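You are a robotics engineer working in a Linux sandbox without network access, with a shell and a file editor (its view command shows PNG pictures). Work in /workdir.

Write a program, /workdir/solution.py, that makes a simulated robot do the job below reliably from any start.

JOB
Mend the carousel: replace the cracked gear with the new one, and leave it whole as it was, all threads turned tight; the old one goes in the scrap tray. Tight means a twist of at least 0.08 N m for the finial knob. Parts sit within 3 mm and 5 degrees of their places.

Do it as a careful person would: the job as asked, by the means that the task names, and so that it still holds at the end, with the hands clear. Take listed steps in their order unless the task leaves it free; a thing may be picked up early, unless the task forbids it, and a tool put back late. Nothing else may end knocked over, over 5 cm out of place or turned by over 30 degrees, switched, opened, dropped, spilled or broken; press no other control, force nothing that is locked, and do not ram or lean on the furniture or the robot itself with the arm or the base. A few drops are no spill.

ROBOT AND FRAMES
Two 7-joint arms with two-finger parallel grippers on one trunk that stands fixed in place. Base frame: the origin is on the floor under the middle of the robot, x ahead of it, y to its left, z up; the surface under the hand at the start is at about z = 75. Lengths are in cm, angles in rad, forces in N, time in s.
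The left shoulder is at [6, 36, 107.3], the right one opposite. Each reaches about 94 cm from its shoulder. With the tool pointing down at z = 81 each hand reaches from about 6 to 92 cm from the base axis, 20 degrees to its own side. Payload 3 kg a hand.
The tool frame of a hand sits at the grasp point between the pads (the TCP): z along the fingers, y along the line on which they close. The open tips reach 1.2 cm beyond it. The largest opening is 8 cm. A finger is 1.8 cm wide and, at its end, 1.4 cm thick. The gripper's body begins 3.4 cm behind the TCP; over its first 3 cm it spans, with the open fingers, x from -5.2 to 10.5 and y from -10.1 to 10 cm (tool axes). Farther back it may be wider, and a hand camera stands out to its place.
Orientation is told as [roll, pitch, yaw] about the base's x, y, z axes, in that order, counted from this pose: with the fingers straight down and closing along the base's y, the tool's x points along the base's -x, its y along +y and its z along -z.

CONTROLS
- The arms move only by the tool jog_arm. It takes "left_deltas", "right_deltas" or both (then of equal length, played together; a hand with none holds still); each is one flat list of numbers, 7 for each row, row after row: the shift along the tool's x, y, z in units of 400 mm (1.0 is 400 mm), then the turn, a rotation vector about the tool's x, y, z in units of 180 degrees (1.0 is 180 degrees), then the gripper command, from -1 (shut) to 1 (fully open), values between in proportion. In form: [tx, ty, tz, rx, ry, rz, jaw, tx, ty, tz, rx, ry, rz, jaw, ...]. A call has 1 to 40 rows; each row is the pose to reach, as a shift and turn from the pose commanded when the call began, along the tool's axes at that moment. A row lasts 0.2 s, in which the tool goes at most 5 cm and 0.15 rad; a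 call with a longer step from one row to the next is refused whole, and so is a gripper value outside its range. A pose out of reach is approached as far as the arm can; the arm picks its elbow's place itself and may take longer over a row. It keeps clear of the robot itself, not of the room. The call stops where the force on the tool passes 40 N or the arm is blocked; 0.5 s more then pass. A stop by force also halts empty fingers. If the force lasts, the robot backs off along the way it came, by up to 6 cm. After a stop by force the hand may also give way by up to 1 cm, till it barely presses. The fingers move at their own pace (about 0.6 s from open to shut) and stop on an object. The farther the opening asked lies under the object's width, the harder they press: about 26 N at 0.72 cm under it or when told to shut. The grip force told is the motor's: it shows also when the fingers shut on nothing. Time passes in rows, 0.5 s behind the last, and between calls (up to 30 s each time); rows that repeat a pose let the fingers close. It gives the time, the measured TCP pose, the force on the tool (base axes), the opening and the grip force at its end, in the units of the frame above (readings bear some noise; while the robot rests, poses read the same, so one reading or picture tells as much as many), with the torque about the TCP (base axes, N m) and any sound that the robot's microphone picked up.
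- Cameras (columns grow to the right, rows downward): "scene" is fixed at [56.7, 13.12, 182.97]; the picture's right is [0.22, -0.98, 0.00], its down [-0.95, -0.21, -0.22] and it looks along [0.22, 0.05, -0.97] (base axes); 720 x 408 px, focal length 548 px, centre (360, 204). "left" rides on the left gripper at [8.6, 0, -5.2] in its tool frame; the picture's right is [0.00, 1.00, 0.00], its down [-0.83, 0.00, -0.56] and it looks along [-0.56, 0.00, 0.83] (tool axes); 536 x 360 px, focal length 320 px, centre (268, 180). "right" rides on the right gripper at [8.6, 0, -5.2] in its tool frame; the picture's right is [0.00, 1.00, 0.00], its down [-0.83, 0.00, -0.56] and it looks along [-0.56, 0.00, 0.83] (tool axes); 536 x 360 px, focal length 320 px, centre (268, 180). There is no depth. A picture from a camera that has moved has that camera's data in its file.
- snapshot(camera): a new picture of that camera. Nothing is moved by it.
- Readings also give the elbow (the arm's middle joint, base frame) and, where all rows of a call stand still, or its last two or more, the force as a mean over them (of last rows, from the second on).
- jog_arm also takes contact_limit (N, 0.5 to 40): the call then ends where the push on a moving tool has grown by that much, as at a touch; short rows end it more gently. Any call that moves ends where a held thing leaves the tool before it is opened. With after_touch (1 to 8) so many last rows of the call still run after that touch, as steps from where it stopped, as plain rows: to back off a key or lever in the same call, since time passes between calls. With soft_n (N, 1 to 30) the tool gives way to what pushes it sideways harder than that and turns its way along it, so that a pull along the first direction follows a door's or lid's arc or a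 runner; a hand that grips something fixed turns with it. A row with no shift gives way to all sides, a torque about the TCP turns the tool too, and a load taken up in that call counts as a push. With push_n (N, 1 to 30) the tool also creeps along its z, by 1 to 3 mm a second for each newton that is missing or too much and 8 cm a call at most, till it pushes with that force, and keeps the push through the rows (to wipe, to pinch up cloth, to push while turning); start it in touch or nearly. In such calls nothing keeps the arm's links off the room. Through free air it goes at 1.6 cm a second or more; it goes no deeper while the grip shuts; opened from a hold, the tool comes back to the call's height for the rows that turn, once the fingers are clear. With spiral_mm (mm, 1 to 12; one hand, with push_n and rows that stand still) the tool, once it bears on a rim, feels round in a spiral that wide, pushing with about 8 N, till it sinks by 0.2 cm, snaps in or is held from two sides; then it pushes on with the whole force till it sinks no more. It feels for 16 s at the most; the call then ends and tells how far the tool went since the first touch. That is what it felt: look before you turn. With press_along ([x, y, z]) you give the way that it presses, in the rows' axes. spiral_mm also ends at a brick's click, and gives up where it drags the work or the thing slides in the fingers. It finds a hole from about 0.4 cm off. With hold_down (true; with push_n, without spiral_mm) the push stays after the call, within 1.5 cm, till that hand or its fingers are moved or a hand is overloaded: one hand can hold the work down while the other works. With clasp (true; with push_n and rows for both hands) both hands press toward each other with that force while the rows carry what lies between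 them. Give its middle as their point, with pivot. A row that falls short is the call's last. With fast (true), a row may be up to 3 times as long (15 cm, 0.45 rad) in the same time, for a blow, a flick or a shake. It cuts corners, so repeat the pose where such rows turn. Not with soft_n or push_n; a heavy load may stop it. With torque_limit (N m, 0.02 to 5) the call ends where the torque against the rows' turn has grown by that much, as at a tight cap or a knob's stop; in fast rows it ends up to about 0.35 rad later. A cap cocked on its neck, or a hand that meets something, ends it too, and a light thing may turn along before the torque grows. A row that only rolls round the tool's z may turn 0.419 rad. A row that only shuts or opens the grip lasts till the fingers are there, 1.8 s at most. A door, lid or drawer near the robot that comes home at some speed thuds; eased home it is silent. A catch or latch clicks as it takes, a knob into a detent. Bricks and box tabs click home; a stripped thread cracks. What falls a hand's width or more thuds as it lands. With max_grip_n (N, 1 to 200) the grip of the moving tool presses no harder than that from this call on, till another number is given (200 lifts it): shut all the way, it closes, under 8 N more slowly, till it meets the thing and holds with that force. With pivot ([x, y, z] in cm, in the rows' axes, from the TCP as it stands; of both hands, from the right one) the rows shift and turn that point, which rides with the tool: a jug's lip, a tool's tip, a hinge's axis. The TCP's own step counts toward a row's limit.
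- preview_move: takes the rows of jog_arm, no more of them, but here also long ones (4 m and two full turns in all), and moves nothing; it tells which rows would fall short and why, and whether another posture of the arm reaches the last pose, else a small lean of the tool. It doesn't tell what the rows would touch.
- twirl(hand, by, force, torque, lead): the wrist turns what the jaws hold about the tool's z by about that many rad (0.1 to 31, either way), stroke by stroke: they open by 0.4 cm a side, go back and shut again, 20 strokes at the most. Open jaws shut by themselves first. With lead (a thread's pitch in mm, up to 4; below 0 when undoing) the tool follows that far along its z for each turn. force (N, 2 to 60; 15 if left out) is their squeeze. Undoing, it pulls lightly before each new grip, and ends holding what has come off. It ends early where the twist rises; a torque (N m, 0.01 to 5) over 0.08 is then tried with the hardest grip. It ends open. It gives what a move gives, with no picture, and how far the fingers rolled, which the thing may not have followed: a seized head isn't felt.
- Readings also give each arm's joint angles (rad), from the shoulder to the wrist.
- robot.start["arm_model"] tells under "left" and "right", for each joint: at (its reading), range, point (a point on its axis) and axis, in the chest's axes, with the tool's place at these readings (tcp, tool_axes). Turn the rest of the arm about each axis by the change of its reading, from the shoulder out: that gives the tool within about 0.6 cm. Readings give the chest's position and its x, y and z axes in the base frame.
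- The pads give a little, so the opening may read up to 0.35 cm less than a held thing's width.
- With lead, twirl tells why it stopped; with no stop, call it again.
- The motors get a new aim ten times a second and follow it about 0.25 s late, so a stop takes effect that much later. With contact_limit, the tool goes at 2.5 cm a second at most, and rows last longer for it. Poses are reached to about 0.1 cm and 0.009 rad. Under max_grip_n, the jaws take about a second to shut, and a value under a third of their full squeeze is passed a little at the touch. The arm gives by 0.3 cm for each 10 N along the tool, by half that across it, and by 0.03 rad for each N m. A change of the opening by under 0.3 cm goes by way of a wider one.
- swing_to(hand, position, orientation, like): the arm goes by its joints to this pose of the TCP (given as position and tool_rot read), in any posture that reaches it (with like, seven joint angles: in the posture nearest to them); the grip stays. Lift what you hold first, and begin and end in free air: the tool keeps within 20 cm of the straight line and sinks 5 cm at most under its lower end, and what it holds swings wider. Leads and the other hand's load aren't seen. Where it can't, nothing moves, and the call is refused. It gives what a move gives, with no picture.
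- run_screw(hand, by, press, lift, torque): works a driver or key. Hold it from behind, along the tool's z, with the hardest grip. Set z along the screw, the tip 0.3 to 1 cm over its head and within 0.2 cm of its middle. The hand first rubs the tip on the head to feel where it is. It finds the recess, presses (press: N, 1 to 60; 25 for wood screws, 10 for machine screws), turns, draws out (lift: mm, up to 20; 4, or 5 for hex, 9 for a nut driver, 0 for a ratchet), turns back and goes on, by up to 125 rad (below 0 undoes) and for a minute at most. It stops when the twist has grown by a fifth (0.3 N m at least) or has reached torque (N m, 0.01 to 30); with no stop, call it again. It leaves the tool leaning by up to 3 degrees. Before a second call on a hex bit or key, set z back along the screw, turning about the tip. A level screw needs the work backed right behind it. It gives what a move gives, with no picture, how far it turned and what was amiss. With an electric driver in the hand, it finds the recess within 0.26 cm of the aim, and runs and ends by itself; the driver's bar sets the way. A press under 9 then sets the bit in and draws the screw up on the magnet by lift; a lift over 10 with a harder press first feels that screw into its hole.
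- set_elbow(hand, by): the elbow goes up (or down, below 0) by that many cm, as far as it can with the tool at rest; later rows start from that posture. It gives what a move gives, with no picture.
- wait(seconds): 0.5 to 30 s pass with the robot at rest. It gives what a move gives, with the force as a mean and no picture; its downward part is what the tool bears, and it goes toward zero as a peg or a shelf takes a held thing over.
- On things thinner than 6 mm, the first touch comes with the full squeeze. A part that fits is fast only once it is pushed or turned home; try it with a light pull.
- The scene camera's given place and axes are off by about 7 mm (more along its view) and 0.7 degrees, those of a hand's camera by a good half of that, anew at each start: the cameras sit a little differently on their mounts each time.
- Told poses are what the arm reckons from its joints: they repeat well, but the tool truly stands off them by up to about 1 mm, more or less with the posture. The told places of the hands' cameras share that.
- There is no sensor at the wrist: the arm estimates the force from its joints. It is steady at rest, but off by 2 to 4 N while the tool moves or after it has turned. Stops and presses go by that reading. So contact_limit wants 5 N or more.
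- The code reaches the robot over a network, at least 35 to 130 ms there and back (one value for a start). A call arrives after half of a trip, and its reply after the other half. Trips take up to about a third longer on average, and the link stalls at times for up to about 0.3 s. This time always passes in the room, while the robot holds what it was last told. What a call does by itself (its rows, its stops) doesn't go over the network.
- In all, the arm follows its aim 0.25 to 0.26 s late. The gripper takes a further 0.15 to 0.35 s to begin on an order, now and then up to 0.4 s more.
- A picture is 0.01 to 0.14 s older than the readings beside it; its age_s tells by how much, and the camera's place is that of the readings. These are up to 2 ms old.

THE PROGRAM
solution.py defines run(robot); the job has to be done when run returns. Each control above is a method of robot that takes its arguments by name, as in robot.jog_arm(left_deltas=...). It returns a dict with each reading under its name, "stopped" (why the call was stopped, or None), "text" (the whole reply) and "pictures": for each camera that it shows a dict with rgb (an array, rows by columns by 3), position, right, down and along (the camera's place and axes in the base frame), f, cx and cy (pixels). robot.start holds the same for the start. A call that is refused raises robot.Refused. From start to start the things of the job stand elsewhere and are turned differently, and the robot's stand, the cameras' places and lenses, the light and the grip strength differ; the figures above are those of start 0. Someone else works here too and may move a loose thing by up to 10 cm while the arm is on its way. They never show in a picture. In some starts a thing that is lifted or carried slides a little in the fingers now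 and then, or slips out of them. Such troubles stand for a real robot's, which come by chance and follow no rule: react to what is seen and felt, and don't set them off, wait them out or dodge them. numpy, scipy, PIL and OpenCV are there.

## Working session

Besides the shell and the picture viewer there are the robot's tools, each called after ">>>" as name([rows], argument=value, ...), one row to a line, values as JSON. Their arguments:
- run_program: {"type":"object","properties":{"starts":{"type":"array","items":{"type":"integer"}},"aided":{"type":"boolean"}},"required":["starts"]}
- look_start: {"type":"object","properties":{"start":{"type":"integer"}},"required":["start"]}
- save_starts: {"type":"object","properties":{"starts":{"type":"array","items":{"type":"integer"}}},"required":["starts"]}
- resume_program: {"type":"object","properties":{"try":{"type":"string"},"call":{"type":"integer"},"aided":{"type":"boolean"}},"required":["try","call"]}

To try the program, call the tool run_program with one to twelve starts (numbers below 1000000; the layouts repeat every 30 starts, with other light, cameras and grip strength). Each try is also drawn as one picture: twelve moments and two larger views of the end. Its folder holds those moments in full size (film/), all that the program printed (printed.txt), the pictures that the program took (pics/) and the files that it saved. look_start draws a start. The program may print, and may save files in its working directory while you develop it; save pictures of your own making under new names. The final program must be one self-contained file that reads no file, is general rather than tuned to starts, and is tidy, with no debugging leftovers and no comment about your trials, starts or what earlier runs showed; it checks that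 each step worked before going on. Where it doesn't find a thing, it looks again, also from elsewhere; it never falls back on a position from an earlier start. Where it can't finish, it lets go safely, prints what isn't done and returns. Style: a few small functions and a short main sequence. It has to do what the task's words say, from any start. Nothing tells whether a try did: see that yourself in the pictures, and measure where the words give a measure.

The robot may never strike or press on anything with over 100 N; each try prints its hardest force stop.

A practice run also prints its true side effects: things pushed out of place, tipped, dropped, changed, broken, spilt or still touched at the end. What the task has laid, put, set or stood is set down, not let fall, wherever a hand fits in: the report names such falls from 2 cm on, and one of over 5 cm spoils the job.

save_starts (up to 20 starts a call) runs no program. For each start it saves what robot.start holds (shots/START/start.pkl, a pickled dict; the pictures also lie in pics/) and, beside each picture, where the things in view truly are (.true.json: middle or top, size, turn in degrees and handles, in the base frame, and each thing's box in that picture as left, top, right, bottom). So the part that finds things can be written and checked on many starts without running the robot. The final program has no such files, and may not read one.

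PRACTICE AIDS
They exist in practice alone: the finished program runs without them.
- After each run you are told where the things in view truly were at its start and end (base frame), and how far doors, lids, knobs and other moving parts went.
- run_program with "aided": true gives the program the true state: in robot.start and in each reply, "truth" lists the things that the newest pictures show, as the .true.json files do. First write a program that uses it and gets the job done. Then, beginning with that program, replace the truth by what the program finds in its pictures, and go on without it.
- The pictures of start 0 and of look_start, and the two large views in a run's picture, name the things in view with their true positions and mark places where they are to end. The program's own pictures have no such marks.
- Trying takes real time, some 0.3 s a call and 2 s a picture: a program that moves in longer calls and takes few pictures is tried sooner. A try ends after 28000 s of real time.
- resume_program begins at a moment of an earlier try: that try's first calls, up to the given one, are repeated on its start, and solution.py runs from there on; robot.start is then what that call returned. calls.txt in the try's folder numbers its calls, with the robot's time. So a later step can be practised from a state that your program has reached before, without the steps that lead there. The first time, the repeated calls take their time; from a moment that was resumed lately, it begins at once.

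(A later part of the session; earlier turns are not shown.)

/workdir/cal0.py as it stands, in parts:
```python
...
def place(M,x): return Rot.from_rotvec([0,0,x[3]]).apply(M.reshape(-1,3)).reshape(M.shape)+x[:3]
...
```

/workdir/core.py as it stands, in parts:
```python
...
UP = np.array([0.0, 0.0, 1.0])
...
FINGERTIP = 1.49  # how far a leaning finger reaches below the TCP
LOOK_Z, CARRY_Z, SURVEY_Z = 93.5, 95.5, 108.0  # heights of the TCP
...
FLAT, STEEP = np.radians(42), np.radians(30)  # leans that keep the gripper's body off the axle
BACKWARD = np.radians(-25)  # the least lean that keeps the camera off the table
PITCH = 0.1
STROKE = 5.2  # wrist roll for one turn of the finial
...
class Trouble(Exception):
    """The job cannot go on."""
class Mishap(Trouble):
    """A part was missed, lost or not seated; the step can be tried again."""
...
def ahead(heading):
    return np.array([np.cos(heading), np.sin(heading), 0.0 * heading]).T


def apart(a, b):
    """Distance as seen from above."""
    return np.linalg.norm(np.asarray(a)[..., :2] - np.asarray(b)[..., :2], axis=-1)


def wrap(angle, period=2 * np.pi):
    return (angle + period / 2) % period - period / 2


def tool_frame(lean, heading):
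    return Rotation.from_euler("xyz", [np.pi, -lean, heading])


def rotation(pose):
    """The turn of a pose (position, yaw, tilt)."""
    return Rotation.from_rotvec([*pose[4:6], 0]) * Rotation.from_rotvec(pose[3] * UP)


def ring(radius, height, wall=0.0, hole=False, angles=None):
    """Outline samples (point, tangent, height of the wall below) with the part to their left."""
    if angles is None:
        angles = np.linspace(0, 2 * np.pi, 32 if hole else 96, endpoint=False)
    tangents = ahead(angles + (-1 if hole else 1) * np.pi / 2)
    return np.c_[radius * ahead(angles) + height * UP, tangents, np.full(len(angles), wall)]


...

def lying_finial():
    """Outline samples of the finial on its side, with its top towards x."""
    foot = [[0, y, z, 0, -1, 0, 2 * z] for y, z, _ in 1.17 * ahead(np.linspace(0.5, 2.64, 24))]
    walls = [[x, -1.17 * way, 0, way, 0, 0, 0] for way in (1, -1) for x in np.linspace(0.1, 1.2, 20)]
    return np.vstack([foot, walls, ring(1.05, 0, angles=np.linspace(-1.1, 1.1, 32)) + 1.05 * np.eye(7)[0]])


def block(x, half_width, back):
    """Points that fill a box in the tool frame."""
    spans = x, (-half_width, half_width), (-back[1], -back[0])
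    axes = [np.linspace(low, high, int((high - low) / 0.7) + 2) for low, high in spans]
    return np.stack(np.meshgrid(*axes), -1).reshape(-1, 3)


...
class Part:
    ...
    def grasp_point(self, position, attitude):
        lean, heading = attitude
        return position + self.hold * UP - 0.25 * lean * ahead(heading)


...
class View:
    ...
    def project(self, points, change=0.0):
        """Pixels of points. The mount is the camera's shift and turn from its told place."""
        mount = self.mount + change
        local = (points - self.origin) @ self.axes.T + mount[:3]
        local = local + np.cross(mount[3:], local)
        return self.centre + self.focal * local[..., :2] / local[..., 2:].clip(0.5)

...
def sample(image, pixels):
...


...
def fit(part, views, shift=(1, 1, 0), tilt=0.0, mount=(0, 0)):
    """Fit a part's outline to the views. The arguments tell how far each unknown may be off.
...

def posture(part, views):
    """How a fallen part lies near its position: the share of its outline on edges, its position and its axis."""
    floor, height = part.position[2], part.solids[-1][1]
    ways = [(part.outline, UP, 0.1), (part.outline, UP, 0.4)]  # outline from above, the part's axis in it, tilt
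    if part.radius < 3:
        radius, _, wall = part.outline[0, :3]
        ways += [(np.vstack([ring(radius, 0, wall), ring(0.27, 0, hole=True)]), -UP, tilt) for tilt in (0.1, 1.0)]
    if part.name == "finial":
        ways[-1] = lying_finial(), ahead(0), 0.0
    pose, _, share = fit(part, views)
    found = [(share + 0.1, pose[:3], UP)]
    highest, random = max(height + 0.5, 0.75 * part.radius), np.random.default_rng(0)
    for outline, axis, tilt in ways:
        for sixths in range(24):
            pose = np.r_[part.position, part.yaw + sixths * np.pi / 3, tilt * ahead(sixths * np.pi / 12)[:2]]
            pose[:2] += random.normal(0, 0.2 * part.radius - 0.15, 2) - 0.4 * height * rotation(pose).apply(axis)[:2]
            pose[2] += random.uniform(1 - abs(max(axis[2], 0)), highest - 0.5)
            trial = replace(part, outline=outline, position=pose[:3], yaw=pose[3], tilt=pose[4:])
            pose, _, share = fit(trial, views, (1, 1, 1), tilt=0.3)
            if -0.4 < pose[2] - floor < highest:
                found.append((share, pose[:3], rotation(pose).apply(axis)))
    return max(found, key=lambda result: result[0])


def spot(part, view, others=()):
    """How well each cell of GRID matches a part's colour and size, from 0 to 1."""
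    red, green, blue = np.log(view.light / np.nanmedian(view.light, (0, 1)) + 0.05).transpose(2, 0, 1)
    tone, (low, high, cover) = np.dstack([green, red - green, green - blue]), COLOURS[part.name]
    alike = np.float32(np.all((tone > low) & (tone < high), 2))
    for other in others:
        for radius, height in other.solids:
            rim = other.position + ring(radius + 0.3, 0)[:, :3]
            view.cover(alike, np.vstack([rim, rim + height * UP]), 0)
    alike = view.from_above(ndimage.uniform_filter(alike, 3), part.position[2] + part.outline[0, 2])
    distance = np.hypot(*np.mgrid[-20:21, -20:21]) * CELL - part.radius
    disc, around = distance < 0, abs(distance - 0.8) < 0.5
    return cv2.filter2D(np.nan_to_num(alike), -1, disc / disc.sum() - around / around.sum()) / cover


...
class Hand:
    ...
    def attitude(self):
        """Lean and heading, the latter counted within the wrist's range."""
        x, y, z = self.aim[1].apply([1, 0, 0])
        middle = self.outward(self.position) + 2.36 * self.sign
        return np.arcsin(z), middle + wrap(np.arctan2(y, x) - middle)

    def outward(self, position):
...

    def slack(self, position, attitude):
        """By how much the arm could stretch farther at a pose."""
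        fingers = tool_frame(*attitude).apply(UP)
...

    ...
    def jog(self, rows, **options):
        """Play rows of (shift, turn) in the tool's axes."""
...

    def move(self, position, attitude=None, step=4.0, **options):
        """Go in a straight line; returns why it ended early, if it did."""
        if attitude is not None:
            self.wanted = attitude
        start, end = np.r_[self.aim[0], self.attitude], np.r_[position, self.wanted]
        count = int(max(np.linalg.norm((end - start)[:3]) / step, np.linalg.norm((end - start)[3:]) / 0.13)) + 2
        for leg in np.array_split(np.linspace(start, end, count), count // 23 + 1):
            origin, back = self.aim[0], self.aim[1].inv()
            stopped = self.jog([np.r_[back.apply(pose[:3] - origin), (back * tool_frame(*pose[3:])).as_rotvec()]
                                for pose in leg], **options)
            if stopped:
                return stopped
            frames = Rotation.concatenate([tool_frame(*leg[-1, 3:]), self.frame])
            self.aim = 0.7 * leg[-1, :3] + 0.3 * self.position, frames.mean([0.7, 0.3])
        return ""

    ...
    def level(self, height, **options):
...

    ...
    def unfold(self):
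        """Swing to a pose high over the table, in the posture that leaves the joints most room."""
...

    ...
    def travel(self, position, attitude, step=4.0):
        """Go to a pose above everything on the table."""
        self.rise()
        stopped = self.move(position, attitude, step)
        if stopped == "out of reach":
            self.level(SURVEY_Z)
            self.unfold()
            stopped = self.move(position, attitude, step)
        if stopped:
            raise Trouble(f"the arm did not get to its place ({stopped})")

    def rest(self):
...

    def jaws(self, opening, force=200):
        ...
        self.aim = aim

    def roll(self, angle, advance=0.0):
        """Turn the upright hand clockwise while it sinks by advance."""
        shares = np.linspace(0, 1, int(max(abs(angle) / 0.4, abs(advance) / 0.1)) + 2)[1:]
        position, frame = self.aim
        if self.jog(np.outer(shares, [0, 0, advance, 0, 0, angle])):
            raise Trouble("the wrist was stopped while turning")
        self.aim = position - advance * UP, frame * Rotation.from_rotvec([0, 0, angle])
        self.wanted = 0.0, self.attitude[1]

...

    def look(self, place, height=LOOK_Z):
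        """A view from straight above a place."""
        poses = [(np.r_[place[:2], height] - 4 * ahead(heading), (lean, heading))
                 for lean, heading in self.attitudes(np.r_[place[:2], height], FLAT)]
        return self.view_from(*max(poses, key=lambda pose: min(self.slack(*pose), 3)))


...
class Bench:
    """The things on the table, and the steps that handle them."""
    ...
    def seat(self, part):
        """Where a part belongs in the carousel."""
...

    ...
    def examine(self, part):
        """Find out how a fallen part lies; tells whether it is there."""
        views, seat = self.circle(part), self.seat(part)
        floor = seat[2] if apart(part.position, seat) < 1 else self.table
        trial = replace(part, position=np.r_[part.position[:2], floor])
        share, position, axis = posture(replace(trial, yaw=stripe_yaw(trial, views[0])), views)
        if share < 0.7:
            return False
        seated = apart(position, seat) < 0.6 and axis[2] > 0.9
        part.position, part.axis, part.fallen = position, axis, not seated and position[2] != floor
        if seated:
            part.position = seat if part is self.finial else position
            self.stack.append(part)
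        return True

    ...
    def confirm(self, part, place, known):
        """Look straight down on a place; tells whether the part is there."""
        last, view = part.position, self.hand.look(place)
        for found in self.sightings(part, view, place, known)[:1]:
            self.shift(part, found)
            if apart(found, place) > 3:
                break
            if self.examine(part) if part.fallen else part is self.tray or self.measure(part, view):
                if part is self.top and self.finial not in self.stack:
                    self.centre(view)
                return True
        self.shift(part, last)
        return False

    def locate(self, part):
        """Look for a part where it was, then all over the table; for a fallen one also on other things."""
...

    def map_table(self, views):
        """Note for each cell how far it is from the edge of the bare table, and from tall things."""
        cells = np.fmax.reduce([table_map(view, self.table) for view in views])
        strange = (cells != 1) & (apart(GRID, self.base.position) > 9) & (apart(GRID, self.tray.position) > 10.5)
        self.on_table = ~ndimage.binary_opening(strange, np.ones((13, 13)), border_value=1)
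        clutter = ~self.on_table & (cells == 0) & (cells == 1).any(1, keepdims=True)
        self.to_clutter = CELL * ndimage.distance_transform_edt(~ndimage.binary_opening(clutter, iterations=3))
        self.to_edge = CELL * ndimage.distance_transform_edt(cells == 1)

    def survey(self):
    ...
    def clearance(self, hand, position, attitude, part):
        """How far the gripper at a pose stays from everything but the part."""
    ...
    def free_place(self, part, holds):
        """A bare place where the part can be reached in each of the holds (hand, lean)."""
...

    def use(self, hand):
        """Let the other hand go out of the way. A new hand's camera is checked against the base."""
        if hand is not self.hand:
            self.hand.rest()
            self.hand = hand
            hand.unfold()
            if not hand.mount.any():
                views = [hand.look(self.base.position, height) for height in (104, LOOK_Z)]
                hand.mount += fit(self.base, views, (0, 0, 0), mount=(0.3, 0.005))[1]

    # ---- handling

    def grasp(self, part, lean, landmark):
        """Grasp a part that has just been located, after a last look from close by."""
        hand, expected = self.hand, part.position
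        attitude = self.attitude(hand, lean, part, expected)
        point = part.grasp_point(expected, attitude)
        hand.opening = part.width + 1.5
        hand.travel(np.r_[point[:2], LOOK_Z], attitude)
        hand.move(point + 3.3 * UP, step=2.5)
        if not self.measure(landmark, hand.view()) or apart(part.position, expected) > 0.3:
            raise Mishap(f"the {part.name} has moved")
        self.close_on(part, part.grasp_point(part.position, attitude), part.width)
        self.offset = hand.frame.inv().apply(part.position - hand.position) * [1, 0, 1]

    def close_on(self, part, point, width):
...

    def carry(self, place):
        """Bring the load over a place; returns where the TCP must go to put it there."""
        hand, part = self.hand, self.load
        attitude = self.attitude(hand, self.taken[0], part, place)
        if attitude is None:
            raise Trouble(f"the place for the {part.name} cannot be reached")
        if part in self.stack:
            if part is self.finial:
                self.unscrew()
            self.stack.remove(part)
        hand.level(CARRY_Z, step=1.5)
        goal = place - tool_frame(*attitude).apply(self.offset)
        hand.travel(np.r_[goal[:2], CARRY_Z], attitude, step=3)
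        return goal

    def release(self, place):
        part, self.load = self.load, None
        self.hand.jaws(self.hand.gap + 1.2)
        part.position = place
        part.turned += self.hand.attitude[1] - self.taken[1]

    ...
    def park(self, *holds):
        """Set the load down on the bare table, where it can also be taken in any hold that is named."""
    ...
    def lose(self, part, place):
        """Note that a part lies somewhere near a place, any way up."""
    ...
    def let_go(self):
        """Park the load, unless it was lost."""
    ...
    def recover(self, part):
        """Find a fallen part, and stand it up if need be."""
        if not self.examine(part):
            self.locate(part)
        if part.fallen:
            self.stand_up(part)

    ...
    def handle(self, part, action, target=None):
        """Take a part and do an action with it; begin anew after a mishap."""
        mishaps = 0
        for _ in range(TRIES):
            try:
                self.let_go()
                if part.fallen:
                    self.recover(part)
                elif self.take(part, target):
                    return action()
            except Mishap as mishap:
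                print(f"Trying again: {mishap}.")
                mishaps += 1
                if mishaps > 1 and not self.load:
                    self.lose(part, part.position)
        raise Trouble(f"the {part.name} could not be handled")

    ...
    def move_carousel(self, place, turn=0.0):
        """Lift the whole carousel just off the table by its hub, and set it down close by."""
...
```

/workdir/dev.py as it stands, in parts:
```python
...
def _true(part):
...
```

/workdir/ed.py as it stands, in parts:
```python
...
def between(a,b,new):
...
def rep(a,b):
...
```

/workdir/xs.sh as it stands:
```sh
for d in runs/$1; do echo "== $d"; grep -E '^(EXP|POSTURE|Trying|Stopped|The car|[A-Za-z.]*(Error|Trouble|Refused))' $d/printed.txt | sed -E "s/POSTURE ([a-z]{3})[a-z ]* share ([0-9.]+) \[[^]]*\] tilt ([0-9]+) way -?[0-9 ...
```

```bash
cd /workdir && cp core.py core_v3b.py && cat ed.py && cat > e30.py <<'EOF'
from ed import *
rep('''BACKWARD = np.radians(-25)  # the least lean that keeps the camera off the table
''','''MEETING = np.array([55.0, 0.0, 122.0])  # where one hand passes a part to the other
''')
between('def lying_finial():','def block(','')
between('def posture(part, views):','def spot(','''def posture(part, views):
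    """How a fallen part lies near its position: the share of its outline on edges, its position and its axis."""
    floor, height = part.position[2], part.solids[-1][1]
    radius, _, wall = part.outline[0, :3]
    ways = [(part.outline, UP, tilt) for tilt in ([0] if part.name == "finial" else [0.1, 0.4])]
    if "gear" in part.name:
        ways += [(np.vstack([ring(radius, 0, wall), ring(0.27, 0, hole=True)]), -UP, tilt) for tilt in (0.1, 1.0)]
    pose, _, share = fit(part, views)
    found = [(share + 0.1, pose[:3], UP)]
    highest, random = max(height + 0.5, 0.75 * part.radius), np.random.default_rng(0)
    for outline, axis, tilt in ways:
        for sixths in range(24):
            pose = np.r_[part.position, part.yaw + sixths * np.pi / 3, tilt * ahead(sixths * np.pi / 12)[:2]]
            pose[:2] += random.normal(0, 0.17 * part.radius, 2) - 0.4 * height * rotation(pose).apply(axis)[:2]
            pose[2] += random.uniform(axis[2] < 0, highest - 0.5)
            trial = replace(part, outline=outline, position=pose[:3], yaw=pose[3], tilt=pose[4:])
            pose, _, share = fit(trial, views, (1, 1, 1), tilt=0.3 * (tilt > 0))
            if -0.4 < pose[2] - floor < highest:
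                found.append((share, pose[:3], rotation(pose).apply(axis)))
    share, position, axis = max(found, key=lambda result: result[0])
    if part.name == "finial" and shows_hole(position + wall * UP, views):
        return share, position + wall * UP, -UP
    return share, position, axis


def shows_hole(middle, views):
    """Whether a level face is darker in the middle than round it."""
    inner, outer = ([sample(view.brightness, view.project(middle + ring(radius, 0)[:, :3])).mean() for view in views]
                    for radius in (0.2, 0.7))
    return np.nanmean(np.divide(inner, outer)) < 0.8


''')
rep('''        x, y, z = self.aim[1].apply([1, 0, 0])
        middle = self.outward(self.position) + 2.36 * self.sign
        return np.arcsin(z), middle + wrap(np.arctan2(y, x) - middle)''','''        x, y, z = self.aim[1].as_matrix().T
        middle = self.outward(self.position) + 2.36 * self.sign
        return np.arctan2(x[2], -z[2]), middle + wrap(np.arctan2(y[0], -y[1]) - middle)''')
rep('''            stopped = self.jog([np.r_[back.apply(pose[:3] - origin), (back * tool_frame(*pose[3:])).as_rotvec()]
                                for pose in leg], **options)
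''','''            rows = [np.r_[back.apply(pose[:3] - origin), (back * tool_frame(*pose[3:])).as_rotvec()] for pose in leg]
            while np.linalg.norm(rows[0][3:]) > 0.14:
                rows.insert(0, rows[0] * 0.6)
            stopped = self.jog(rows, **options)
''')
rep('''            self.level(SURVEY_Z)
            self.unfold()
''','''            self.move(self.shoulder + 55 * ahead(self.outward(self.position)), self.attitude)
            self.unfold()
''')
rep('''    def look(self, place, height=LOOK_Z):
        """A view from straight above a place."""
        poses = [(np.r_[place[:2], height] - 4 * ahead(heading), (lean, heading))''','''    def look(self, place, height=LOOK_Z, aside=0):
        """A view straight down on a place, or aside of it."""
        poses = [(np.r_[place[:2], height] - (4 + aside) * ahead(heading), (lean, heading))''')
rep('''        last, view = part.position, self.hand.look(place)
''','''        glares = part.fallen and part is self.finial
        last, view = part.position, self.hand.look(place, aside=7 * glares)
''')
between('    def use(self, hand):','    # ---- handling','''    def use(self, hand):
        """Let the other hand go out of the way."""
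        if hand is not self.hand:
            self.hand.rest()
            self.hand = hand
            hand.unfold()

''')
rep('''    def map_table(self, views):''','''    def match_camera(self):
        """Fit the mount of a hand's camera that has not been used yet to views of the carousel."""
        if not self.hand.mount.any():
            views = [self.hand.look(self.base.position, height) for height in (104, LOOK_Z)]
            self.hand.mount += fit(self.top, views, (0, 0, 0), mount=(0.3, 0.005))[1]

    def map_table(self, views):''')
rep('''                self.let_go()
                if part.fallen:''','''                self.let_go()
                self.match_camera()
                if part.fallen:''')
between('''        self.close_on(part, part.grasp_point(part.position, attitude), part.width)''','    def carry(self, place):','''        hand.close_on(part.grasp_point(part.position, attitude), part.width)
        self.note_load(part, hand)

    def note_load(self, part, hand):
        self.load, self.taken = part, hand.wanted
        self.offset = hand.frame.inv().apply(part.position - hand.position) * [1, 0, 1]

    def righting(self, part, point, leans):
        """The attitude in which to take a fallen part, and the lean within a range that then makes it upright."""
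        hand, options = self.hand, []
        for turn in np.radians(np.arange(-20, 290, 10)):
            heading = hand.outward(point) + hand.sign * turn
            along, across, up = Rotation.from_rotvec(-heading * UP).apply(part.axis)
            for lean in np.linspace(0, FLAT, 4):
                attitude, upright = (lean, heading), wrap(lean + np.arctan2(along, up))
                room = min(1, (hand.slack(point, attitude) - 1) / 5, self.clearance(hand, point, attitude, part))
                if abs(across) < 0.2 and room > 0 and leans[0] < upright < leans[1]:
                    cost = abs(across) - 0.3 * room + 0.05 * abs(turn - 1) + 0.1 * abs(upright - 0.5)
                    options.append((cost, attitude, upright))
        if not options:
            raise Trouble(f"the hand does not reach the fallen {part.name}")
        return min(options)[1:]

    def stand_up(self, part):
        """Take a part that lies askew, turn it upright and park it. One that is overturned is taken by its rim."""
        hand, overturned = self.hand, part.axis[2] < 0.7
        hold, width = (0.4, 2 * part.outline[0, 0] - 0.1) if overturned else (part.hold, part.width)
        point = part.position + hold * part.axis
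        point[2] = max(point[2], self.table + FINGERTIP + 0.1)
        attitude, upright = self.righting(part, point, (-2.5, 2.5) if overturned else (-0.1, FLAT + 0.05))
        hand.opening = width + 1.5
        hand.travel(np.r_[point[:2], LOOK_Z], attitude)
        hand.close_on(point, width)
        self.note_load(part, hand)
        if overturned:
            self.pass_over(upright)
        else:
            self.taken = upright, attitude[1]
        self.park((hand, part.lean))
        self.use(hand)

    def pass_over(self, lean):
        """Hold the load up at a lean, and let the other hand take it from above."""
        giver, part = self.hand, self.load
        taker = self.right if giver is self.left else self.left
        heading = giver.outward(MEETING)
        giver.level(CARRY_Z, step=1.5)
        for attitude in (FLAT, heading + giver.sign * np.pi / 2), (lean, heading + giver.sign * np.pi / 2):
            giver.travel(MEETING, attitude)
        part.position = giver.position + giver.frame.apply(self.offset)
        point = part.position + part.hold * UP
        taker.opening = part.width + 1.5
        taker.unfold()
        taker.level(point[2] + 10)
        taker.travel(point + 10 * UP, (0, heading))
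        try:
            taker.close_on(point, part.width)
            self.note_load(part, taker)
            giver.jaws(giver.gap + 1.5)
        finally:
            taker.level(point[2] + 10, step=1.5)
            taker.rest()
        giver.travel(MEETING, (FLAT, attitude[1]))
        self.use(taker)

''')
rep('''    def roll(self, angle, advance=0.0):''','''    def close_on(self, point, width):
        """Sink to a point and grasp something of a known width."""
        self.move(point, step=0.4, contact_limit=8)
        self.jaws(0)
        if abs(self.gap - width) > 0.25 or self.position[2] > point[2] + 0.3:
            self.jaws(width + 1.5)
            raise Mishap("a part is badly held")

    def roll(self, angle, advance=0.0):''')
rep('''        if not self.examine(part):
            self.locate(part)''','''        if apart(part.position, self.seat(part)) > 1 or not self.examine(part):
            self.locate(part)''')
rep('''        part.position = place
        part.turned +=''','''        part.position, part.heading = place, self.hand.attitude[1]
        part.turned +=''')
EOF
python e30.py && python -c "import core" && wc -l core.py
```

```text
s=open('core.py').read()
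def between(a,b,new):
    global s
    assert s.count(a)==1,(a,s.count(a)); i=s.index(a); j=s.index(b,i) if b else len(s); s=s[:i]+new+s[j:]; open('core.py','w').write(s)
def rep(a,b):
    global s
    assert s.count(a)==1,(a,s.count(a)); s=s.replace(a,b); open('core.py','w').write(s)
1029 core.py
```

```bash
cd /workdir && cat > e31.py <<'EOF'
from ed import *
rep("(-2.5, 2.5) if overturned","(-2.5, -1.85) if overturned")
rep("np.arange(-20, 290, 10)","np.arange(-25, 300, 10)")
EOF
python e31.py && OMP_NUM_THREADS=1 timeout 550 python t22.py '03[45]_start1[02]' finial | tail -30
```

```text
10#110 finial t0 0.85 t0 e0.2 STAND  1s
12#110 finial t0 0.81 t0 e0.2 STAND  1s
10#123 finial t180 0.84 t180 e0.2   1s
10#139 finial t180 0.79 t180 e0.2   1s
10#152 finial t180 0.78 t180 e0.2   1s
12#121 finial t180 0.80 t180 e0.2   1s
12#137 finial t180 0.71 t180 e0.2   1s
12#150 finial t180 0.70 t180 e0.2   1s
12#178 finial t180 0.73 t180 e0.2   1s
12#194 finial t180 0.72 t180 e0.2   1s
12#222 finial t180 0.74 t180 e0.2   1s
12#238 finial t180 0.72 t180 e0.2   1s
12#268 finial t180 0.75 t180 e0.2   1s
12#284 finial t180 0.72 t180 e0.2   1s
12#312 finial t180 0.76 t180 e0.2   1s
12#340 finial t180 0.72 t180 e0.2   1s
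12#370 finial t180 0.74 t180 e0.2   1s
12#386 finial t180 0.71 t180 e0.2   1s
```

```bash
cd /workdir && cat > dev_exp.py <<'EOF'
# ---- experiment: tumble parts, then let the program recover
BACKWARD=np.radians(-25)
def _lost(b,part):
    h=b.hand; h.jaws(h.gap+1.5); h.level(99); p=h.position; h.move(h.aim[0],(FLAT,h.wanted[1])); b.lose(part,p)
def _fix(b,part):
    for _ in range(4):
        try:
            b.let_go(); b.match_camera()
            if not part.fallen: print('EXP fixed',part.name,_true(part)); return
            b.recover(part)
        except Mishap as e: print('EXP mishap',e)
        except Trouble as e: print('EXP trouble',e); return
    print('EXP gave up',part.name)
def _flip(b,part,rng):
    h=b.hand; b.locate(part)
    if not b.attitude(h,BACKWARD,part,part.position): print('EXP no flip',part.name); return
    b.grasp(part,BACKWARD,part); e=b.to_edge; b.to_edge=e-3
    try: place=b.free_place(replace(part,solids=[(3.5,1)]),[(h,0.0)])
    except Trouble: place=part.position
    b.to_edge=e; h.level(CARRY_Z); hd=h.outward(place)+np.radians(rng.uniform(60,100))
    h.move(np.r_[place[:2],CARRY_Z+3],(np.radians(88),hd)); h.level(rng.uniform(94,97),contact_limit=8)
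    _lost(b,part); _fix(b,part)
def _onto(b,part,o,d,z,rng):
    h=b.hand; a=np.arctan2(*(np.r_[76,25]-o.position[:2])[::-1])+rng.uniform(-.7,.7) if o is not b.base else rng.uniform(1,2.2)
    place=o.position+d*ahead(a); b.carry(b.free_place(part,[(h,b.taken[0])]))
    h.move(np.r_[place[:2],CARRY_Z],(b.taken[0],h.outward(place)+.8)); h.level(b.table+z+part.hold,contact_limit=8)
    _lost(b,part); _fix(b,part)
def _run(robot):
    b=Bench(robot); rng=np.random.default_rng(int(abs(robot.start['left_position'][0])*100)+2); b.survey()
    short=2-b.left.slack(b.finial.position,(0,0))
    if short>0: b.move_carousel(b.base.position-short*ahead(b.left.outward(b.base.position)))
    def go(f,*a):
        try: f(*a)
        except (Trouble,robot.Refused) as e: print('EXP trouble',e); b.hand.jaws(6); b.load=None
        b.use(b.left)
    f=b.finial; b.handle(f,b.park)
    def tip():
        b.locate(f); f.axis=-UP; f.position=f.position+2.1*UP; f.fallen=True; b.stand_up(f)
        _fix(b,f)
    go(tip)
    k=rng.integers(3); print('EXP kind',k)
    go(b.handle,b.canopy,(lambda:_onto(b,b.canopy,b.tray,7,5,rng)) if k==0 else b.park)
    go(b.handle,b.platform,(lambda:_onto(b,b.platform,b.base,8.5,5,rng)) if k==1 else b.park)
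    go(b.handle,b.lid,(lambda:_onto(b,b.lid,b.base,8,8,rng)) if k==2 else b.park)
    go(b.handle,b.drive,(lambda:_onto(b,b.drive,b.lid,3.7,8,rng)) if k==0 else b.park)
    go(_flip,b,b.drive if k==1 else b.new_gear,rng)
EOF
cat core.py dev.py dev_exp.py > solution.py
```

```text
(no output)
```

```bash
cd /workdir && sed -i 's/if share < 0.7:/if share < 0.6:/' core.py && OMP_NUM_THREADS=1 timeout 570 python t22.py '03[45]_*' > o22.txt; grep -c . o22.txt; grep -v BAD o22.txt | awk '{k=$2; for(i=3;i<=NF;i++) if($i ~ /^[01]\.[0-9][0-9]$/){s=$i; break}; if(!(k in m)||s<m[k]) m[k]=s; n[k]++} END{for(k in m) print k,n[k],m[k]}'; grep BAD o22.txt; cat core.py dev.py dev_exp.py > solution.py
```

```text
193
finial 105 0.70
new 13 0.90
lid 3 1.00
platfor 13 0.87
canopy 18 0.96
cracked 11 0.86
green 27 0.80
9#232 platfor t23 0.43 t4 e2.0  BAD 3s
11#367 new gea t125 0.95 t147 e0.3  BAD 6s
18#469 canopy t0 0.28 t0 e2.4 STAND BAD 3s
```

>>> run_program(starts=[0,4,6,8,9,10,11,12,16,18,20,21], aided=true)

```text
start 0: the program ran to its end; ended at 813 s after 463 calls; force stops 0; side effects: none; picture: runs/036_start0/film.png
truly, at the start (base frame, cm): carousel base middle [75.5, 21.3, 82.2], turned -57.0 degrees; base lid middle [75.5, 21.3, 78.6], turned -57.0 degrees; car platform middle [75.5, 21.3, 82.8], turned -57.0 degrees; striped canopy middle [75.5, 21.3, 86.5], turned -57.0 degrees; new gear middle [70.8, 35.1, 75.9], turned -169.0 degrees; finial knob middle [75.5, 21.3, 89.8], turned -57.0 degrees; scrap tray top [81.7, -6.0, 75.4], turned -65.0 degrees; scrap tray middle [81.7, -6.0, 76.5], turned -65.0 degrees
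truly, at the end (base frame, cm): carousel base middle [75.7, 21.3, 82.2], turned -53.0 degrees; green drive gear middle [71.2, 37.8, 76.3], turned -149.0 degrees; base lid middle [73.0, 61.4, 76.0], turned -21.0 degrees; car platform middle [82.4, 37.3, 78.1], turned -91.0 degrees; striped canopy middle [70.9, 47.4, 77.1], turned -31.0 degrees; new gear middle [69.2, 36.7, 75.9], turned -175.0 degrees; finial knob middle [71.5, 5.5, 76.0], turned -54.0 degrees; cracked gear middle [75.4, 18.7, 76.9], turned -53.0 degrees; scrap tray top [81.7, -6.0, 75.4], turned -65.0 degrees; leaflet middle [108.9, 39.0, 88.3], turned -83.0 degrees

start 4: the program ran to its end; ended at 832 s after 461 calls; force stops 0; side effects: none; picture: runs/036_start4/film.png
truly, at the start (base frame, cm): carousel base middle [83.5, 19.8, 82.2], turned -138.0 degrees; base lid middle [83.5, 19.8, 78.6], turned -138.0 degrees; car platform middle [83.5, 19.8, 82.8], turned -138.0 degrees; striped canopy middle [83.5, 19.8, 86.5], turned -138.0 degrees; new gear middle [85.2, 37.2, 75.9], turned -119.0 degrees; finial knob middle [83.5, 19.8, 89.8], turned -138.0 degrees; scrap tray top [70.4, -6.0, 75.4], turned -118.0 degrees; scrap tray middle [70.4, -6.0, 76.5], turned -118.0 degrees
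truly, at the end (base frame, cm): carousel base middle [83.1, 19.6, 82.2], turned -137.0 degrees; green drive gear middle [68.6, 20.9, 76.3], turned -134.0 degrees; car platform middle [70.0, 46.0, 78.1], turned -117.0 degrees; striped canopy middle [70.1, 31.4, 77.1], turned -130.0 degrees; new gear middle [78.4, 46.4, 76.1], turned 93.0 degrees; finial knob middle [69.4, 10.0, 76.0], turned 71.0 degrees; cracked gear middle [80.4, 19.8, 76.9], turned -137.0 degrees; scrap tray top [70.4, -6.0, 75.4], turned -118.0 degrees; leaflet middle [106.0, 40.2, 88.3], turned -94.0 degrees

start 6: the program ran to its end; ended at 985 s after 535 calls; force stops 0; side effects: none; picture: runs/036_start6/film.png
truly, at the start (base frame, cm): carousel base middle [80.0, 13.8, 82.2], turned -66.0 degrees; base lid middle [80.0, 13.8, 78.6], turned -66.0 degrees; car platform middle [80.0, 13.8, 82.8], turned -66.0 degrees; striped canopy middle [80.0, 13.8, 86.5], turned -66.0 degrees; new gear middle [69.3, 30.0, 75.9], turned 167.0 degrees; finial knob middle [80.0, 13.8, 89.8], turned -66.0 degrees; scrap tray top [75.1, -12.2, 75.4], turned -115.0 degrees; scrap tray middle [75.1, -12.2, 76.5], turned -115.0 degrees
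truly, at the end (base frame, cm): carousel base middle [80.3, 13.7, 82.2], turned -61.0 degrees; green drive gear middle [77.4, 49.4, 76.3], turned -44.0 degrees; base lid middle [69.0, 56.0, 76.0], turned -27.0 degrees; car platform middle [81.0, 31.9, 78.1], turned -47.0 degrees; striped canopy middle [70.0, 41.9, 77.1], turned 24.0 degrees; new gear middle [80.5, 43.4, 75.9], turned 159.0 degrees; finial knob middle [67.5, 2.0, 76.0], turned -6.0 degrees; cracked gear middle [79.6, 11.1, 76.9], turned -61.0 degrees; scrap tray top [75.1, -12.2, 75.4], turned -115.0 degrees; leaflet middle [104.9, 41.8, 88.3], turned -91.0 degrees

start 8: the program ran to its end; ended at 800 s after 459 calls; force stops 0; side effects: none; picture: runs/036_start8/film.png
truly, at the start (base frame, cm): carousel base middle [75.4, 0.6, 82.2], turned -152.0 degrees; base lid middle [75.4, 0.6, 78.6], turned -152.0 degrees; car platform middle [75.4, 0.6, 82.8], turned -152.0 degrees; striped canopy middle [75.4, 0.6, 86.5], turned -152.0 degrees; new gear middle [77.0, 14.1, 75.9], turned 146.0 degrees; finial knob middle [75.4, 0.6, 89.8], turned -152.0 degrees; scrap tray top [74.8, -21.4, 75.4], turned -115.0 degrees; scrap tray middle [74.8, -21.4, 76.5], turned -115.0 degrees
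truly, at the end (base frame, cm): carousel base middle [75.4, 0.5, 82.2], turned -151.0 degrees; green drive gear middle [79.0, 24.6, 76.3], turned -116.0 degrees; base lid middle [66.6, 50.0, 76.0], turned 169.0 degrees; car platform middle [71.6, 37.1, 78.1], turned -123.0 degrees; striped canopy middle [68.5, 23.0, 77.1], turned -135.0 degrees; new gear middle [76.3, 47.3, 75.9], turned -156.0 degrees; finial knob middle [66.6, 13.5, 76.0], turned 63.0 degrees; cracked gear middle [72.8, 1.3, 76.9], turned -151.0 degrees; scrap tray top [74.8, -21.4, 75.4], turned -115.0 degrees; leaflet middle [97.3, 18.3, 88.3], turned -91.0 degrees

start 9: the program ran to its end; ended at 847 s after 489 calls; force stops 0; side effects: none; picture: runs/036_start9/film.png
truly, at the start (base frame, cm): carousel base middle [68.8, 16.8, 82.2], turned -126.0 degrees; base lid middle [68.8, 16.8, 78.6], turned -126.0 degrees; car platform middle [68.8, 16.8, 82.8], turned -126.0 degrees; striped canopy middle [68.8, 16.8, 86.5], turned -126.0 degrees; new gear middle [74.4, -2.1, 75.9], turned 7.0 degrees; finial knob middle [68.8, 16.8, 89.8], turned -126.0 degrees; scrap tray top [79.3, -14.8, 75.4], turned -115.0 degrees; scrap tray middle [79.3, -14.8, 76.5], turned -115.0 degrees
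truly, at the end (base frame, cm): carousel base middle [69.0, 16.9, 82.2], turned -122.0 degrees; green drive gear middle [84.5, 15.7, 76.3], turned 156.0 degrees; base lid middle [81.4, 43.0, 76.0], turned -101.0 degrees; car platform middle [68.0, 47.5, 78.1], turned -97.0 degrees; striped canopy middle [71.0, 33.5, 77.1], turned -40.0 degrees; new gear middle [74.4, -2.1, 75.9], turned 7.0 degrees; finial knob middle [67.1, -8.0, 76.0], turned 45.0 degrees; cracked gear middle [66.3, 16.3, 76.9], turned -122.0 degrees; scrap tray top [79.3, -14.8, 75.4], turned -115.0 degrees; leaflet middle [98.8, 23.1, 88.3], turned -101.0 degrees; scrap tray middle [79.3, -14.8, 76.5], turned -115.0 degrees

start 10: the program ran to its end; ended at 877 s after 482 calls; force stops 0; side effects: none; picture: runs/036_start10/film.png
truly, at the start (base frame, cm): carousel base middle [77.0, 12.3, 82.2], turned -82.0 degrees; base lid middle [77.0, 12.3, 78.6], turned -82.0 degrees; car platform middle [77.0, 12.3, 82.8], turned -82.0 degrees; striped canopy middle [77.0, 12.3, 86.5], turned -82.0 degrees; new gear middle [76.2, 27.8, 75.9], turned 39.0 degrees; finial knob middle [77.0, 12.3, 89.8], turned -82.0 degrees; scrap tray top [75.5, -13.0, 75.4], turned -118.0 degrees; scrap tray middle [75.5, -13.0, 76.5], turned -118.0 degrees
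truly, at the end (base frame, cm): carousel base middle [77.0, 12.2, 82.2], turned -82.0 degrees; green drive gear middle [85.9, 25.1, 76.3], turned -86.0 degrees; base lid middle [72.4, 52.4, 76.0], turned -133.0 degrees; car platform middle [85.0, 35.7, 78.1], turned -63.0 degrees; striped canopy middle [70.6, 38.6, 77.1], turned -60.0 degrees; new gear middle [87.8, 21.2, 75.9], turned 42.0 degrees; finial knob middle [72.0, -0.1, 76.0], turned 158.0 degrees; cracked gear middle [75.4, 10.0, 76.9], turned -82.0 degrees; scrap tray top [75.5, -13.0, 75.4], turned -118.0 degrees; leaflet middle [105.2, 32.1, 88.3], turned -72.0 degrees; scrap tray middle [75.5, -13.0, 76.5], turned -118.0 degrees

start 11: the program ran to its end; ended at 840 s after 478 calls; force stops 0; side effects: none; picture: runs/036_start11/film.png
truly, at the start (base frame, cm): carousel base middle [71.6, 21.9, 82.2], turned -59.0 degrees; base lid middle [71.6, 21.9, 78.6], turned -59.0 degrees; car platform middle [71.6, 21.9, 82.8], turned -59.0 degrees; striped canopy middle [71.6, 21.9, 86.5], turned -59.0 degrees; new gear middle [67.9, 35.4, 75.9], turned 22.0 degrees; finial knob middle [71.6, 21.9, 89.8], turned -59.0 degrees; scrap tray top [73.2, -0.9, 75.4], turned -103.0 degrees
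truly, at the end (base frame, cm): carousel base middle [71.8, 21.7, 82.2], turned -60.0 degrees; green drive gear middle [71.0, -16.5, 76.3], turned -106.0 degrees; car platform middle [68.1, 60.9, 78.1], turned -47.0 degrees; striped canopy middle [71.1, 47.1, 77.1], turned -38.0 degrees; new gear middle [67.9, 35.4, 75.9], turned 22.0 degrees; finial knob middle [65.4, -14.5, 76.0], turned -15.0 degrees; cracked gear middle [71.1, 19.1, 76.9], turned -60.0 degrees; scrap tray top [73.2, -0.9, 75.4], turned -103.0 degrees; scrap tray middle [73.2, -0.9, 76.5], turned -103.0 degrees

start 12: the program ran to its end; ended at 693 s after 320 calls; force stops 0; side effects: none; picture: runs/036_start12/film.png
truly, at the start (base frame, cm): carousel base middle [80.9, 28.7, 82.2], turned -67.0 degrees; base lid middle [80.9, 28.7, 78.6], turned -67.0 degrees; car platform middle [80.9, 28.7, 82.8], turned -67.0 degrees; striped canopy middle [80.9, 28.7, 86.5], turned -67.0 degrees; new gear middle [69.9, 15.9, 75.9], turned 174.0 degrees; finial knob middle [80.9, 28.7, 89.8], turned -67.0 degrees; scrap tray top [79.2, -5.8, 75.4], turned -64.0 degrees; scrap tray middle [79.2, -5.8, 76.5], turned -64.0 degrees
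truly, at the end (base frame, cm): carousel base middle [81.1, 28.7, 82.2], turned -64.0 degrees; green drive gear middle [65.5, 30.6, 76.3], turned -84.0 degrees; base lid middle [72.9, 56.1, 76.0], turned -34.0 degrees; car platform middle [70.0, 41.1, 78.1], turned -55.0 degrees; striped canopy middle [77.4, 2.1, 79.0], turned -88.0 degrees; new gear middle [68.5, 6.1, 75.9], turned 95.0 degrees; finial knob middle [68.4, 49.6, 76.0], turned -48.0 degrees; scrap tray middle [79.2, -5.8, 76.5], turned -64.0 degrees; mug middle [110.5, -5.0, 79.7], turned -50.0 degrees

start 16: the program ran to its end; ended at 521 s after 257 calls; force stops 0; side effects: none; picture: runs/036_start16/film.png
truly, at the start (base frame, cm): carousel base middle [81.1, 23.4, 82.2], turned -67.0 degrees; base lid middle [81.1, 23.4, 78.6], turned -67.0 degrees; car platform middle [81.1, 23.4, 82.8], turned -67.0 degrees; striped canopy middle [81.1, 23.4, 86.5], turned -67.0 degrees; new gear middle [74.0, 34.4, 75.9], turned -85.0 degrees; finial knob middle [81.1, 23.4, 89.8], turned -67.0 degrees; scrap tray top [71.8, 3.0, 75.4], turned -64.0 degrees; scrap tray middle [71.8, 3.0, 76.5], turned -64.0 degrees
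truly, at the end (base frame, cm): carousel base middle [81.0, 23.6, 82.2], turned -66.0 degrees; green drive gear middle [65.8, 44.2, 76.3], turned -59.0 degrees; base lid middle [67.5, 59.1, 76.0], turned 9.0 degrees; car platform middle [65.3, 19.9, 78.1], turned -149.0 degrees; striped canopy middle [73.7, 46.5, 77.3], turned -47.0 degrees; new gear middle [74.0, 34.4, 75.9], turned -84.0 degrees; cracked gear middle [80.0, 21.1, 76.9], turned -66.0 degrees; scrap tray top [71.8, 3.0, 75.4], turned -64.0 degrees; leaflet middle [104.7, 43.2, 88.3], turned -85.0 degrees

start 18: the program ran to its end; ended at 840 s after 499 calls; force stops 0; side effects: none; picture: runs/036_start18/film.png
truly, at the start (base frame, cm): carousel base middle [70.1, 17.9, 82.2], turned -54.0 degrees; base lid middle [70.1, 17.9, 78.6], turned -54.0 degrees; car platform middle [70.1, 17.9, 82.8], turned -54.0 degrees; striped canopy middle [70.1, 17.9, 86.5], turned -54.0 degrees; new gear middle [83.1, 12.9, 75.9], turned -124.0 degrees; finial knob middle [70.1, 17.9, 89.8], turned -54.0 degrees; scrap tray top [78.3, -11.4, 75.4], turned -101.0 degrees; scrap tray middle [78.3, -11.4, 76.5], turned -101.0 degrees
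truly, at the end (base frame, cm): carousel base middle [70.0, 18.0, 82.2], turned -54.0 degrees; green drive gear middle [78.5, 43.4, 76.3], turned 6.0 degrees; base lid middle [82.2, 29.1, 76.0], turned -67.0 degrees; car platform middle [72.0, 48.4, 78.1], turned -68.0 degrees; striped canopy middle [69.0, 34.6, 77.1], turned -18.0 degrees; new gear middle [83.1, 12.9, 75.9], turned -124.0 degrees; finial knob middle [68.4, 1.5, 76.0], turned -54.0 degrees; cracked gear middle [69.6, 15.4, 76.9], turned -54.0 degrees; scrap tray top [78.3, -11.4, 75.4], turned -101.0 degrees; leaflet middle [104.9, 39.4, 88.3], turned -83.0 degrees

start 20: the program ran to its end; ended at 831 s after 483 calls; force stops 0; side effects: none; picture: runs/036_start20/film.png
truly, at the start (base frame, cm): carousel base middle [71.5, 17.0, 82.2], turned -67.0 degrees; base lid middle [71.5, 17.0, 78.6], turned -67.0 degrees; car platform middle [71.5, 17.0, 82.8], turned -67.0 degrees; striped canopy middle [71.5, 17.0, 86.5], turned -67.0 degrees; new gear middle [74.6, 34.7, 75.9], turned 174.0 degrees; finial knob middle [71.5, 17.0, 89.8], turned -67.0 degrees; scrap tray top [78.7, -7.4, 75.4], turned -61.0 degrees; scrap tray middle [78.7, -7.4, 76.5], turned -61.0 degrees
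truly, at the end (base frame, cm): carousel base middle [71.4, 17.1, 82.2], turned -66.0 degrees; green drive gear middle [61.2, 11.1, 76.3], turned -3.0 degrees; base lid middle [67.7, -18.4, 76.0], turned -91.0 degrees; car platform middle [76.4, 52.5, 78.1], turned -68.0 degrees; striped canopy middle [65.4, 43.1, 77.1], turned -43.0 degrees; new gear middle [74.6, 34.7, 75.9], turned 174.0 degrees; finial knob middle [66.0, 2.6, 76.0], turned 26.0 degrees; cracked gear middle [70.4, 14.7, 76.9], turned -66.0 degrees; scrap tray top [78.7, -7.4, 75.4], turned -61.0 degrees; scrap tray middle [78.7, -7.4, 76.5], turned -61.0 degrees; leaflet middle [94.7, 34.8, 88.3], turned -91.0 degrees

start 21: the program ran to its end; ended at 785 s after 426 calls; force stops 0; side effects: none; picture: runs/036_start21/film.png
truly, at the start (base frame, cm): carousel base middle [74.2, 14.7, 82.2], turned -81.0 degrees; base lid middle [74.2, 14.7, 78.6], turned -81.0 degrees; car platform middle [74.2, 14.7, 82.8], turned -81.0 degrees; striped canopy middle [74.2, 14.7, 86.5], turned -81.0 degrees; new gear middle [68.9, 25.3, 75.9], turned 167.0 degrees; finial knob middle [74.2, 14.7, 89.8], turned -81.0 degrees; scrap tray top [70.6, -9.0, 75.4], turned 79.0 degrees; scrap tray middle [70.6, -9.0, 76.5], turned 79.0 degrees
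truly, at the end (base frame, cm): carousel base middle [74.5, 14.5, 82.2], turned -78.0 degrees; green drive gear middle [90.9, 44.0, 76.3], turned -92.0 degrees; base lid middle [81.1, 46.5, 76.0], turned -104.0 degrees; car platform middle [67.5, 51.0, 78.1], turned -48.0 degrees; striped canopy middle [70.4, 37.0, 77.1], turned -60.0 degrees; new gear middle [82.4, 34.1, 75.9], turned -124.0 degrees; finial knob middle [68.0, 3.1, 76.0], turned -70.0 degrees; cracked gear middle [73.0, 12.2, 76.9], turned -78.0 degrees; scrap tray top [70.6, -9.0, 75.4], turned 79.0 degrees; leaflet middle [99.1, 11.4, 88.3], turned -76.0 degrees
```

```bash
cd /workdir; bash xs.sh '036_*'; grep -c 'out of reach' runs/036_*/printed.txt | tr '\n' ' ' | sed 's/runs.036_start//g; s/.printed.txt//g'; grep -E 'pass_over' runs/036_start4/printed.txt | tr -s ' ' | sed 's/<stand_up[a-z<_]*//' | cut -c1-190 | sed -n 14,27p
```

```text
== runs/036_start0
4 ! finial cannot be found;gave up finial;kind 1;pla 0.95 21|19;pla 1.08 0|0;fixed platform t0;gre 0.92 118|119;trouble the hand does not reach the fallen green gear;

== runs/036_start10
! fingers are empty.;fin 0.82 0|0;4 ! finial cannot be found;gave up finial;kind 2;lid 1.00 21|20;! fingers are empty;lid 1.00 20|19;lid 1.10 0|0;fixed lid t0;no flip new gear;

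== runs/036_start11
4 ! finial cannot be found;gave up finial;kind 1;pla 0.92 20|19;pla 1.08 0|0;fixed platform t0;no flip green gear;

== runs/036_start12
trouble the fingers are empty;kind 0;can 0.98 19|19;trouble the arm did not get to its place (out of reach);gre 0.91 1|0;gre 1.10 0|0;fixed green gear t0;new 0.99 124|125;new 1.10 0|0;fixed new gear t0;

== runs/036_start16
trouble the fingers are empty;kind 1;pla 0.64 13|12;pla 1.10 0|0;fixed platform t0;gre 1.07 0|0;fixed green gear t0;

== runs/036_start18
4 ! finial cannot be found;gave up finial;kind 1;pla 0.92 9|8;pla 1.09 0|0;fixed platform t0;gre 1.07 0|0;fixed green gear t0;

== runs/036_start20
4 ! finial cannot be found;gave up finial;kind 1;pla 0.93 23|22;pla 1.09 0|0;fixed platform t0;gre 1.10 0|0;fixed green gear t0;

== runs/036_start21
4 ! finial cannot be found;gave up finial;kind 2;lid 1.00 20|19;lid 1.10 0|0;fixed lid t0;new 1.10 0|0;fixed new gear t0;

== runs/036_start4
4 ! finial cannot be found;gave up finial;kind 2;lid 1.00 21|20;lid 1.10 0|0;fixed lid t0;new 0.95 124|125;trouble the hand does not reach the fallen new gear;

== runs/036_start6
4 ! finial cannot be found;gave up finial;kind 0;can 0.97 17|17;can 1.09 0|0;fixed canopy t0;gre 0.92 0|0;gre 1.10 0|0;fixed green gear t0;new 0.97 13|15;new 1.10 0|0;fixed new gear t0;

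== runs/036_start8
4 ! finial cannot be found;gave up finial;kind 2;lid 1.00 21|21;lid 1.10 0|0;fixed lid t0;new 1.10 0|0;fixed new gear t0;

== runs/036_start9
4 ! finial cannot be found;gave up finial;kind 1;pla 0.98 6|5;pla 1.08 0|0;fixed platform t0;gre 1.10 0|0;fixed green gear t0;

0:0 10:0 11:0 12:3 16:0 18:0 20:0 21:0 4:0 6:0 8:0 9:0 #137 t289.2 l move<travel<pass_over p[ 55.01 -0.02 121.98] F[ 1.9 -1.4 -1.2] gap 3.81 g0.1 q[ 0. 0.2 0.4 1.5 0.8 1.6 -1.9] 
#138 t292.4 l move<travel<pass_over p[ 55.05 0.03 122. ] F[-1.3 -0.6 -0.9] gap 3.81 g0.1 q[ 0.5 0.2 0.4 1.5 -0.8 1.7 -1.3] 
#140 t298.1 r unfold<use<pass_over p[ 70.06 -33.99 108.02] F[ 1.6 -0.6 -3.1] gap 2.34 g28.3 q[-0.1 0.1 0.1 2.3 -0.2 0.1 -2.9] 
```

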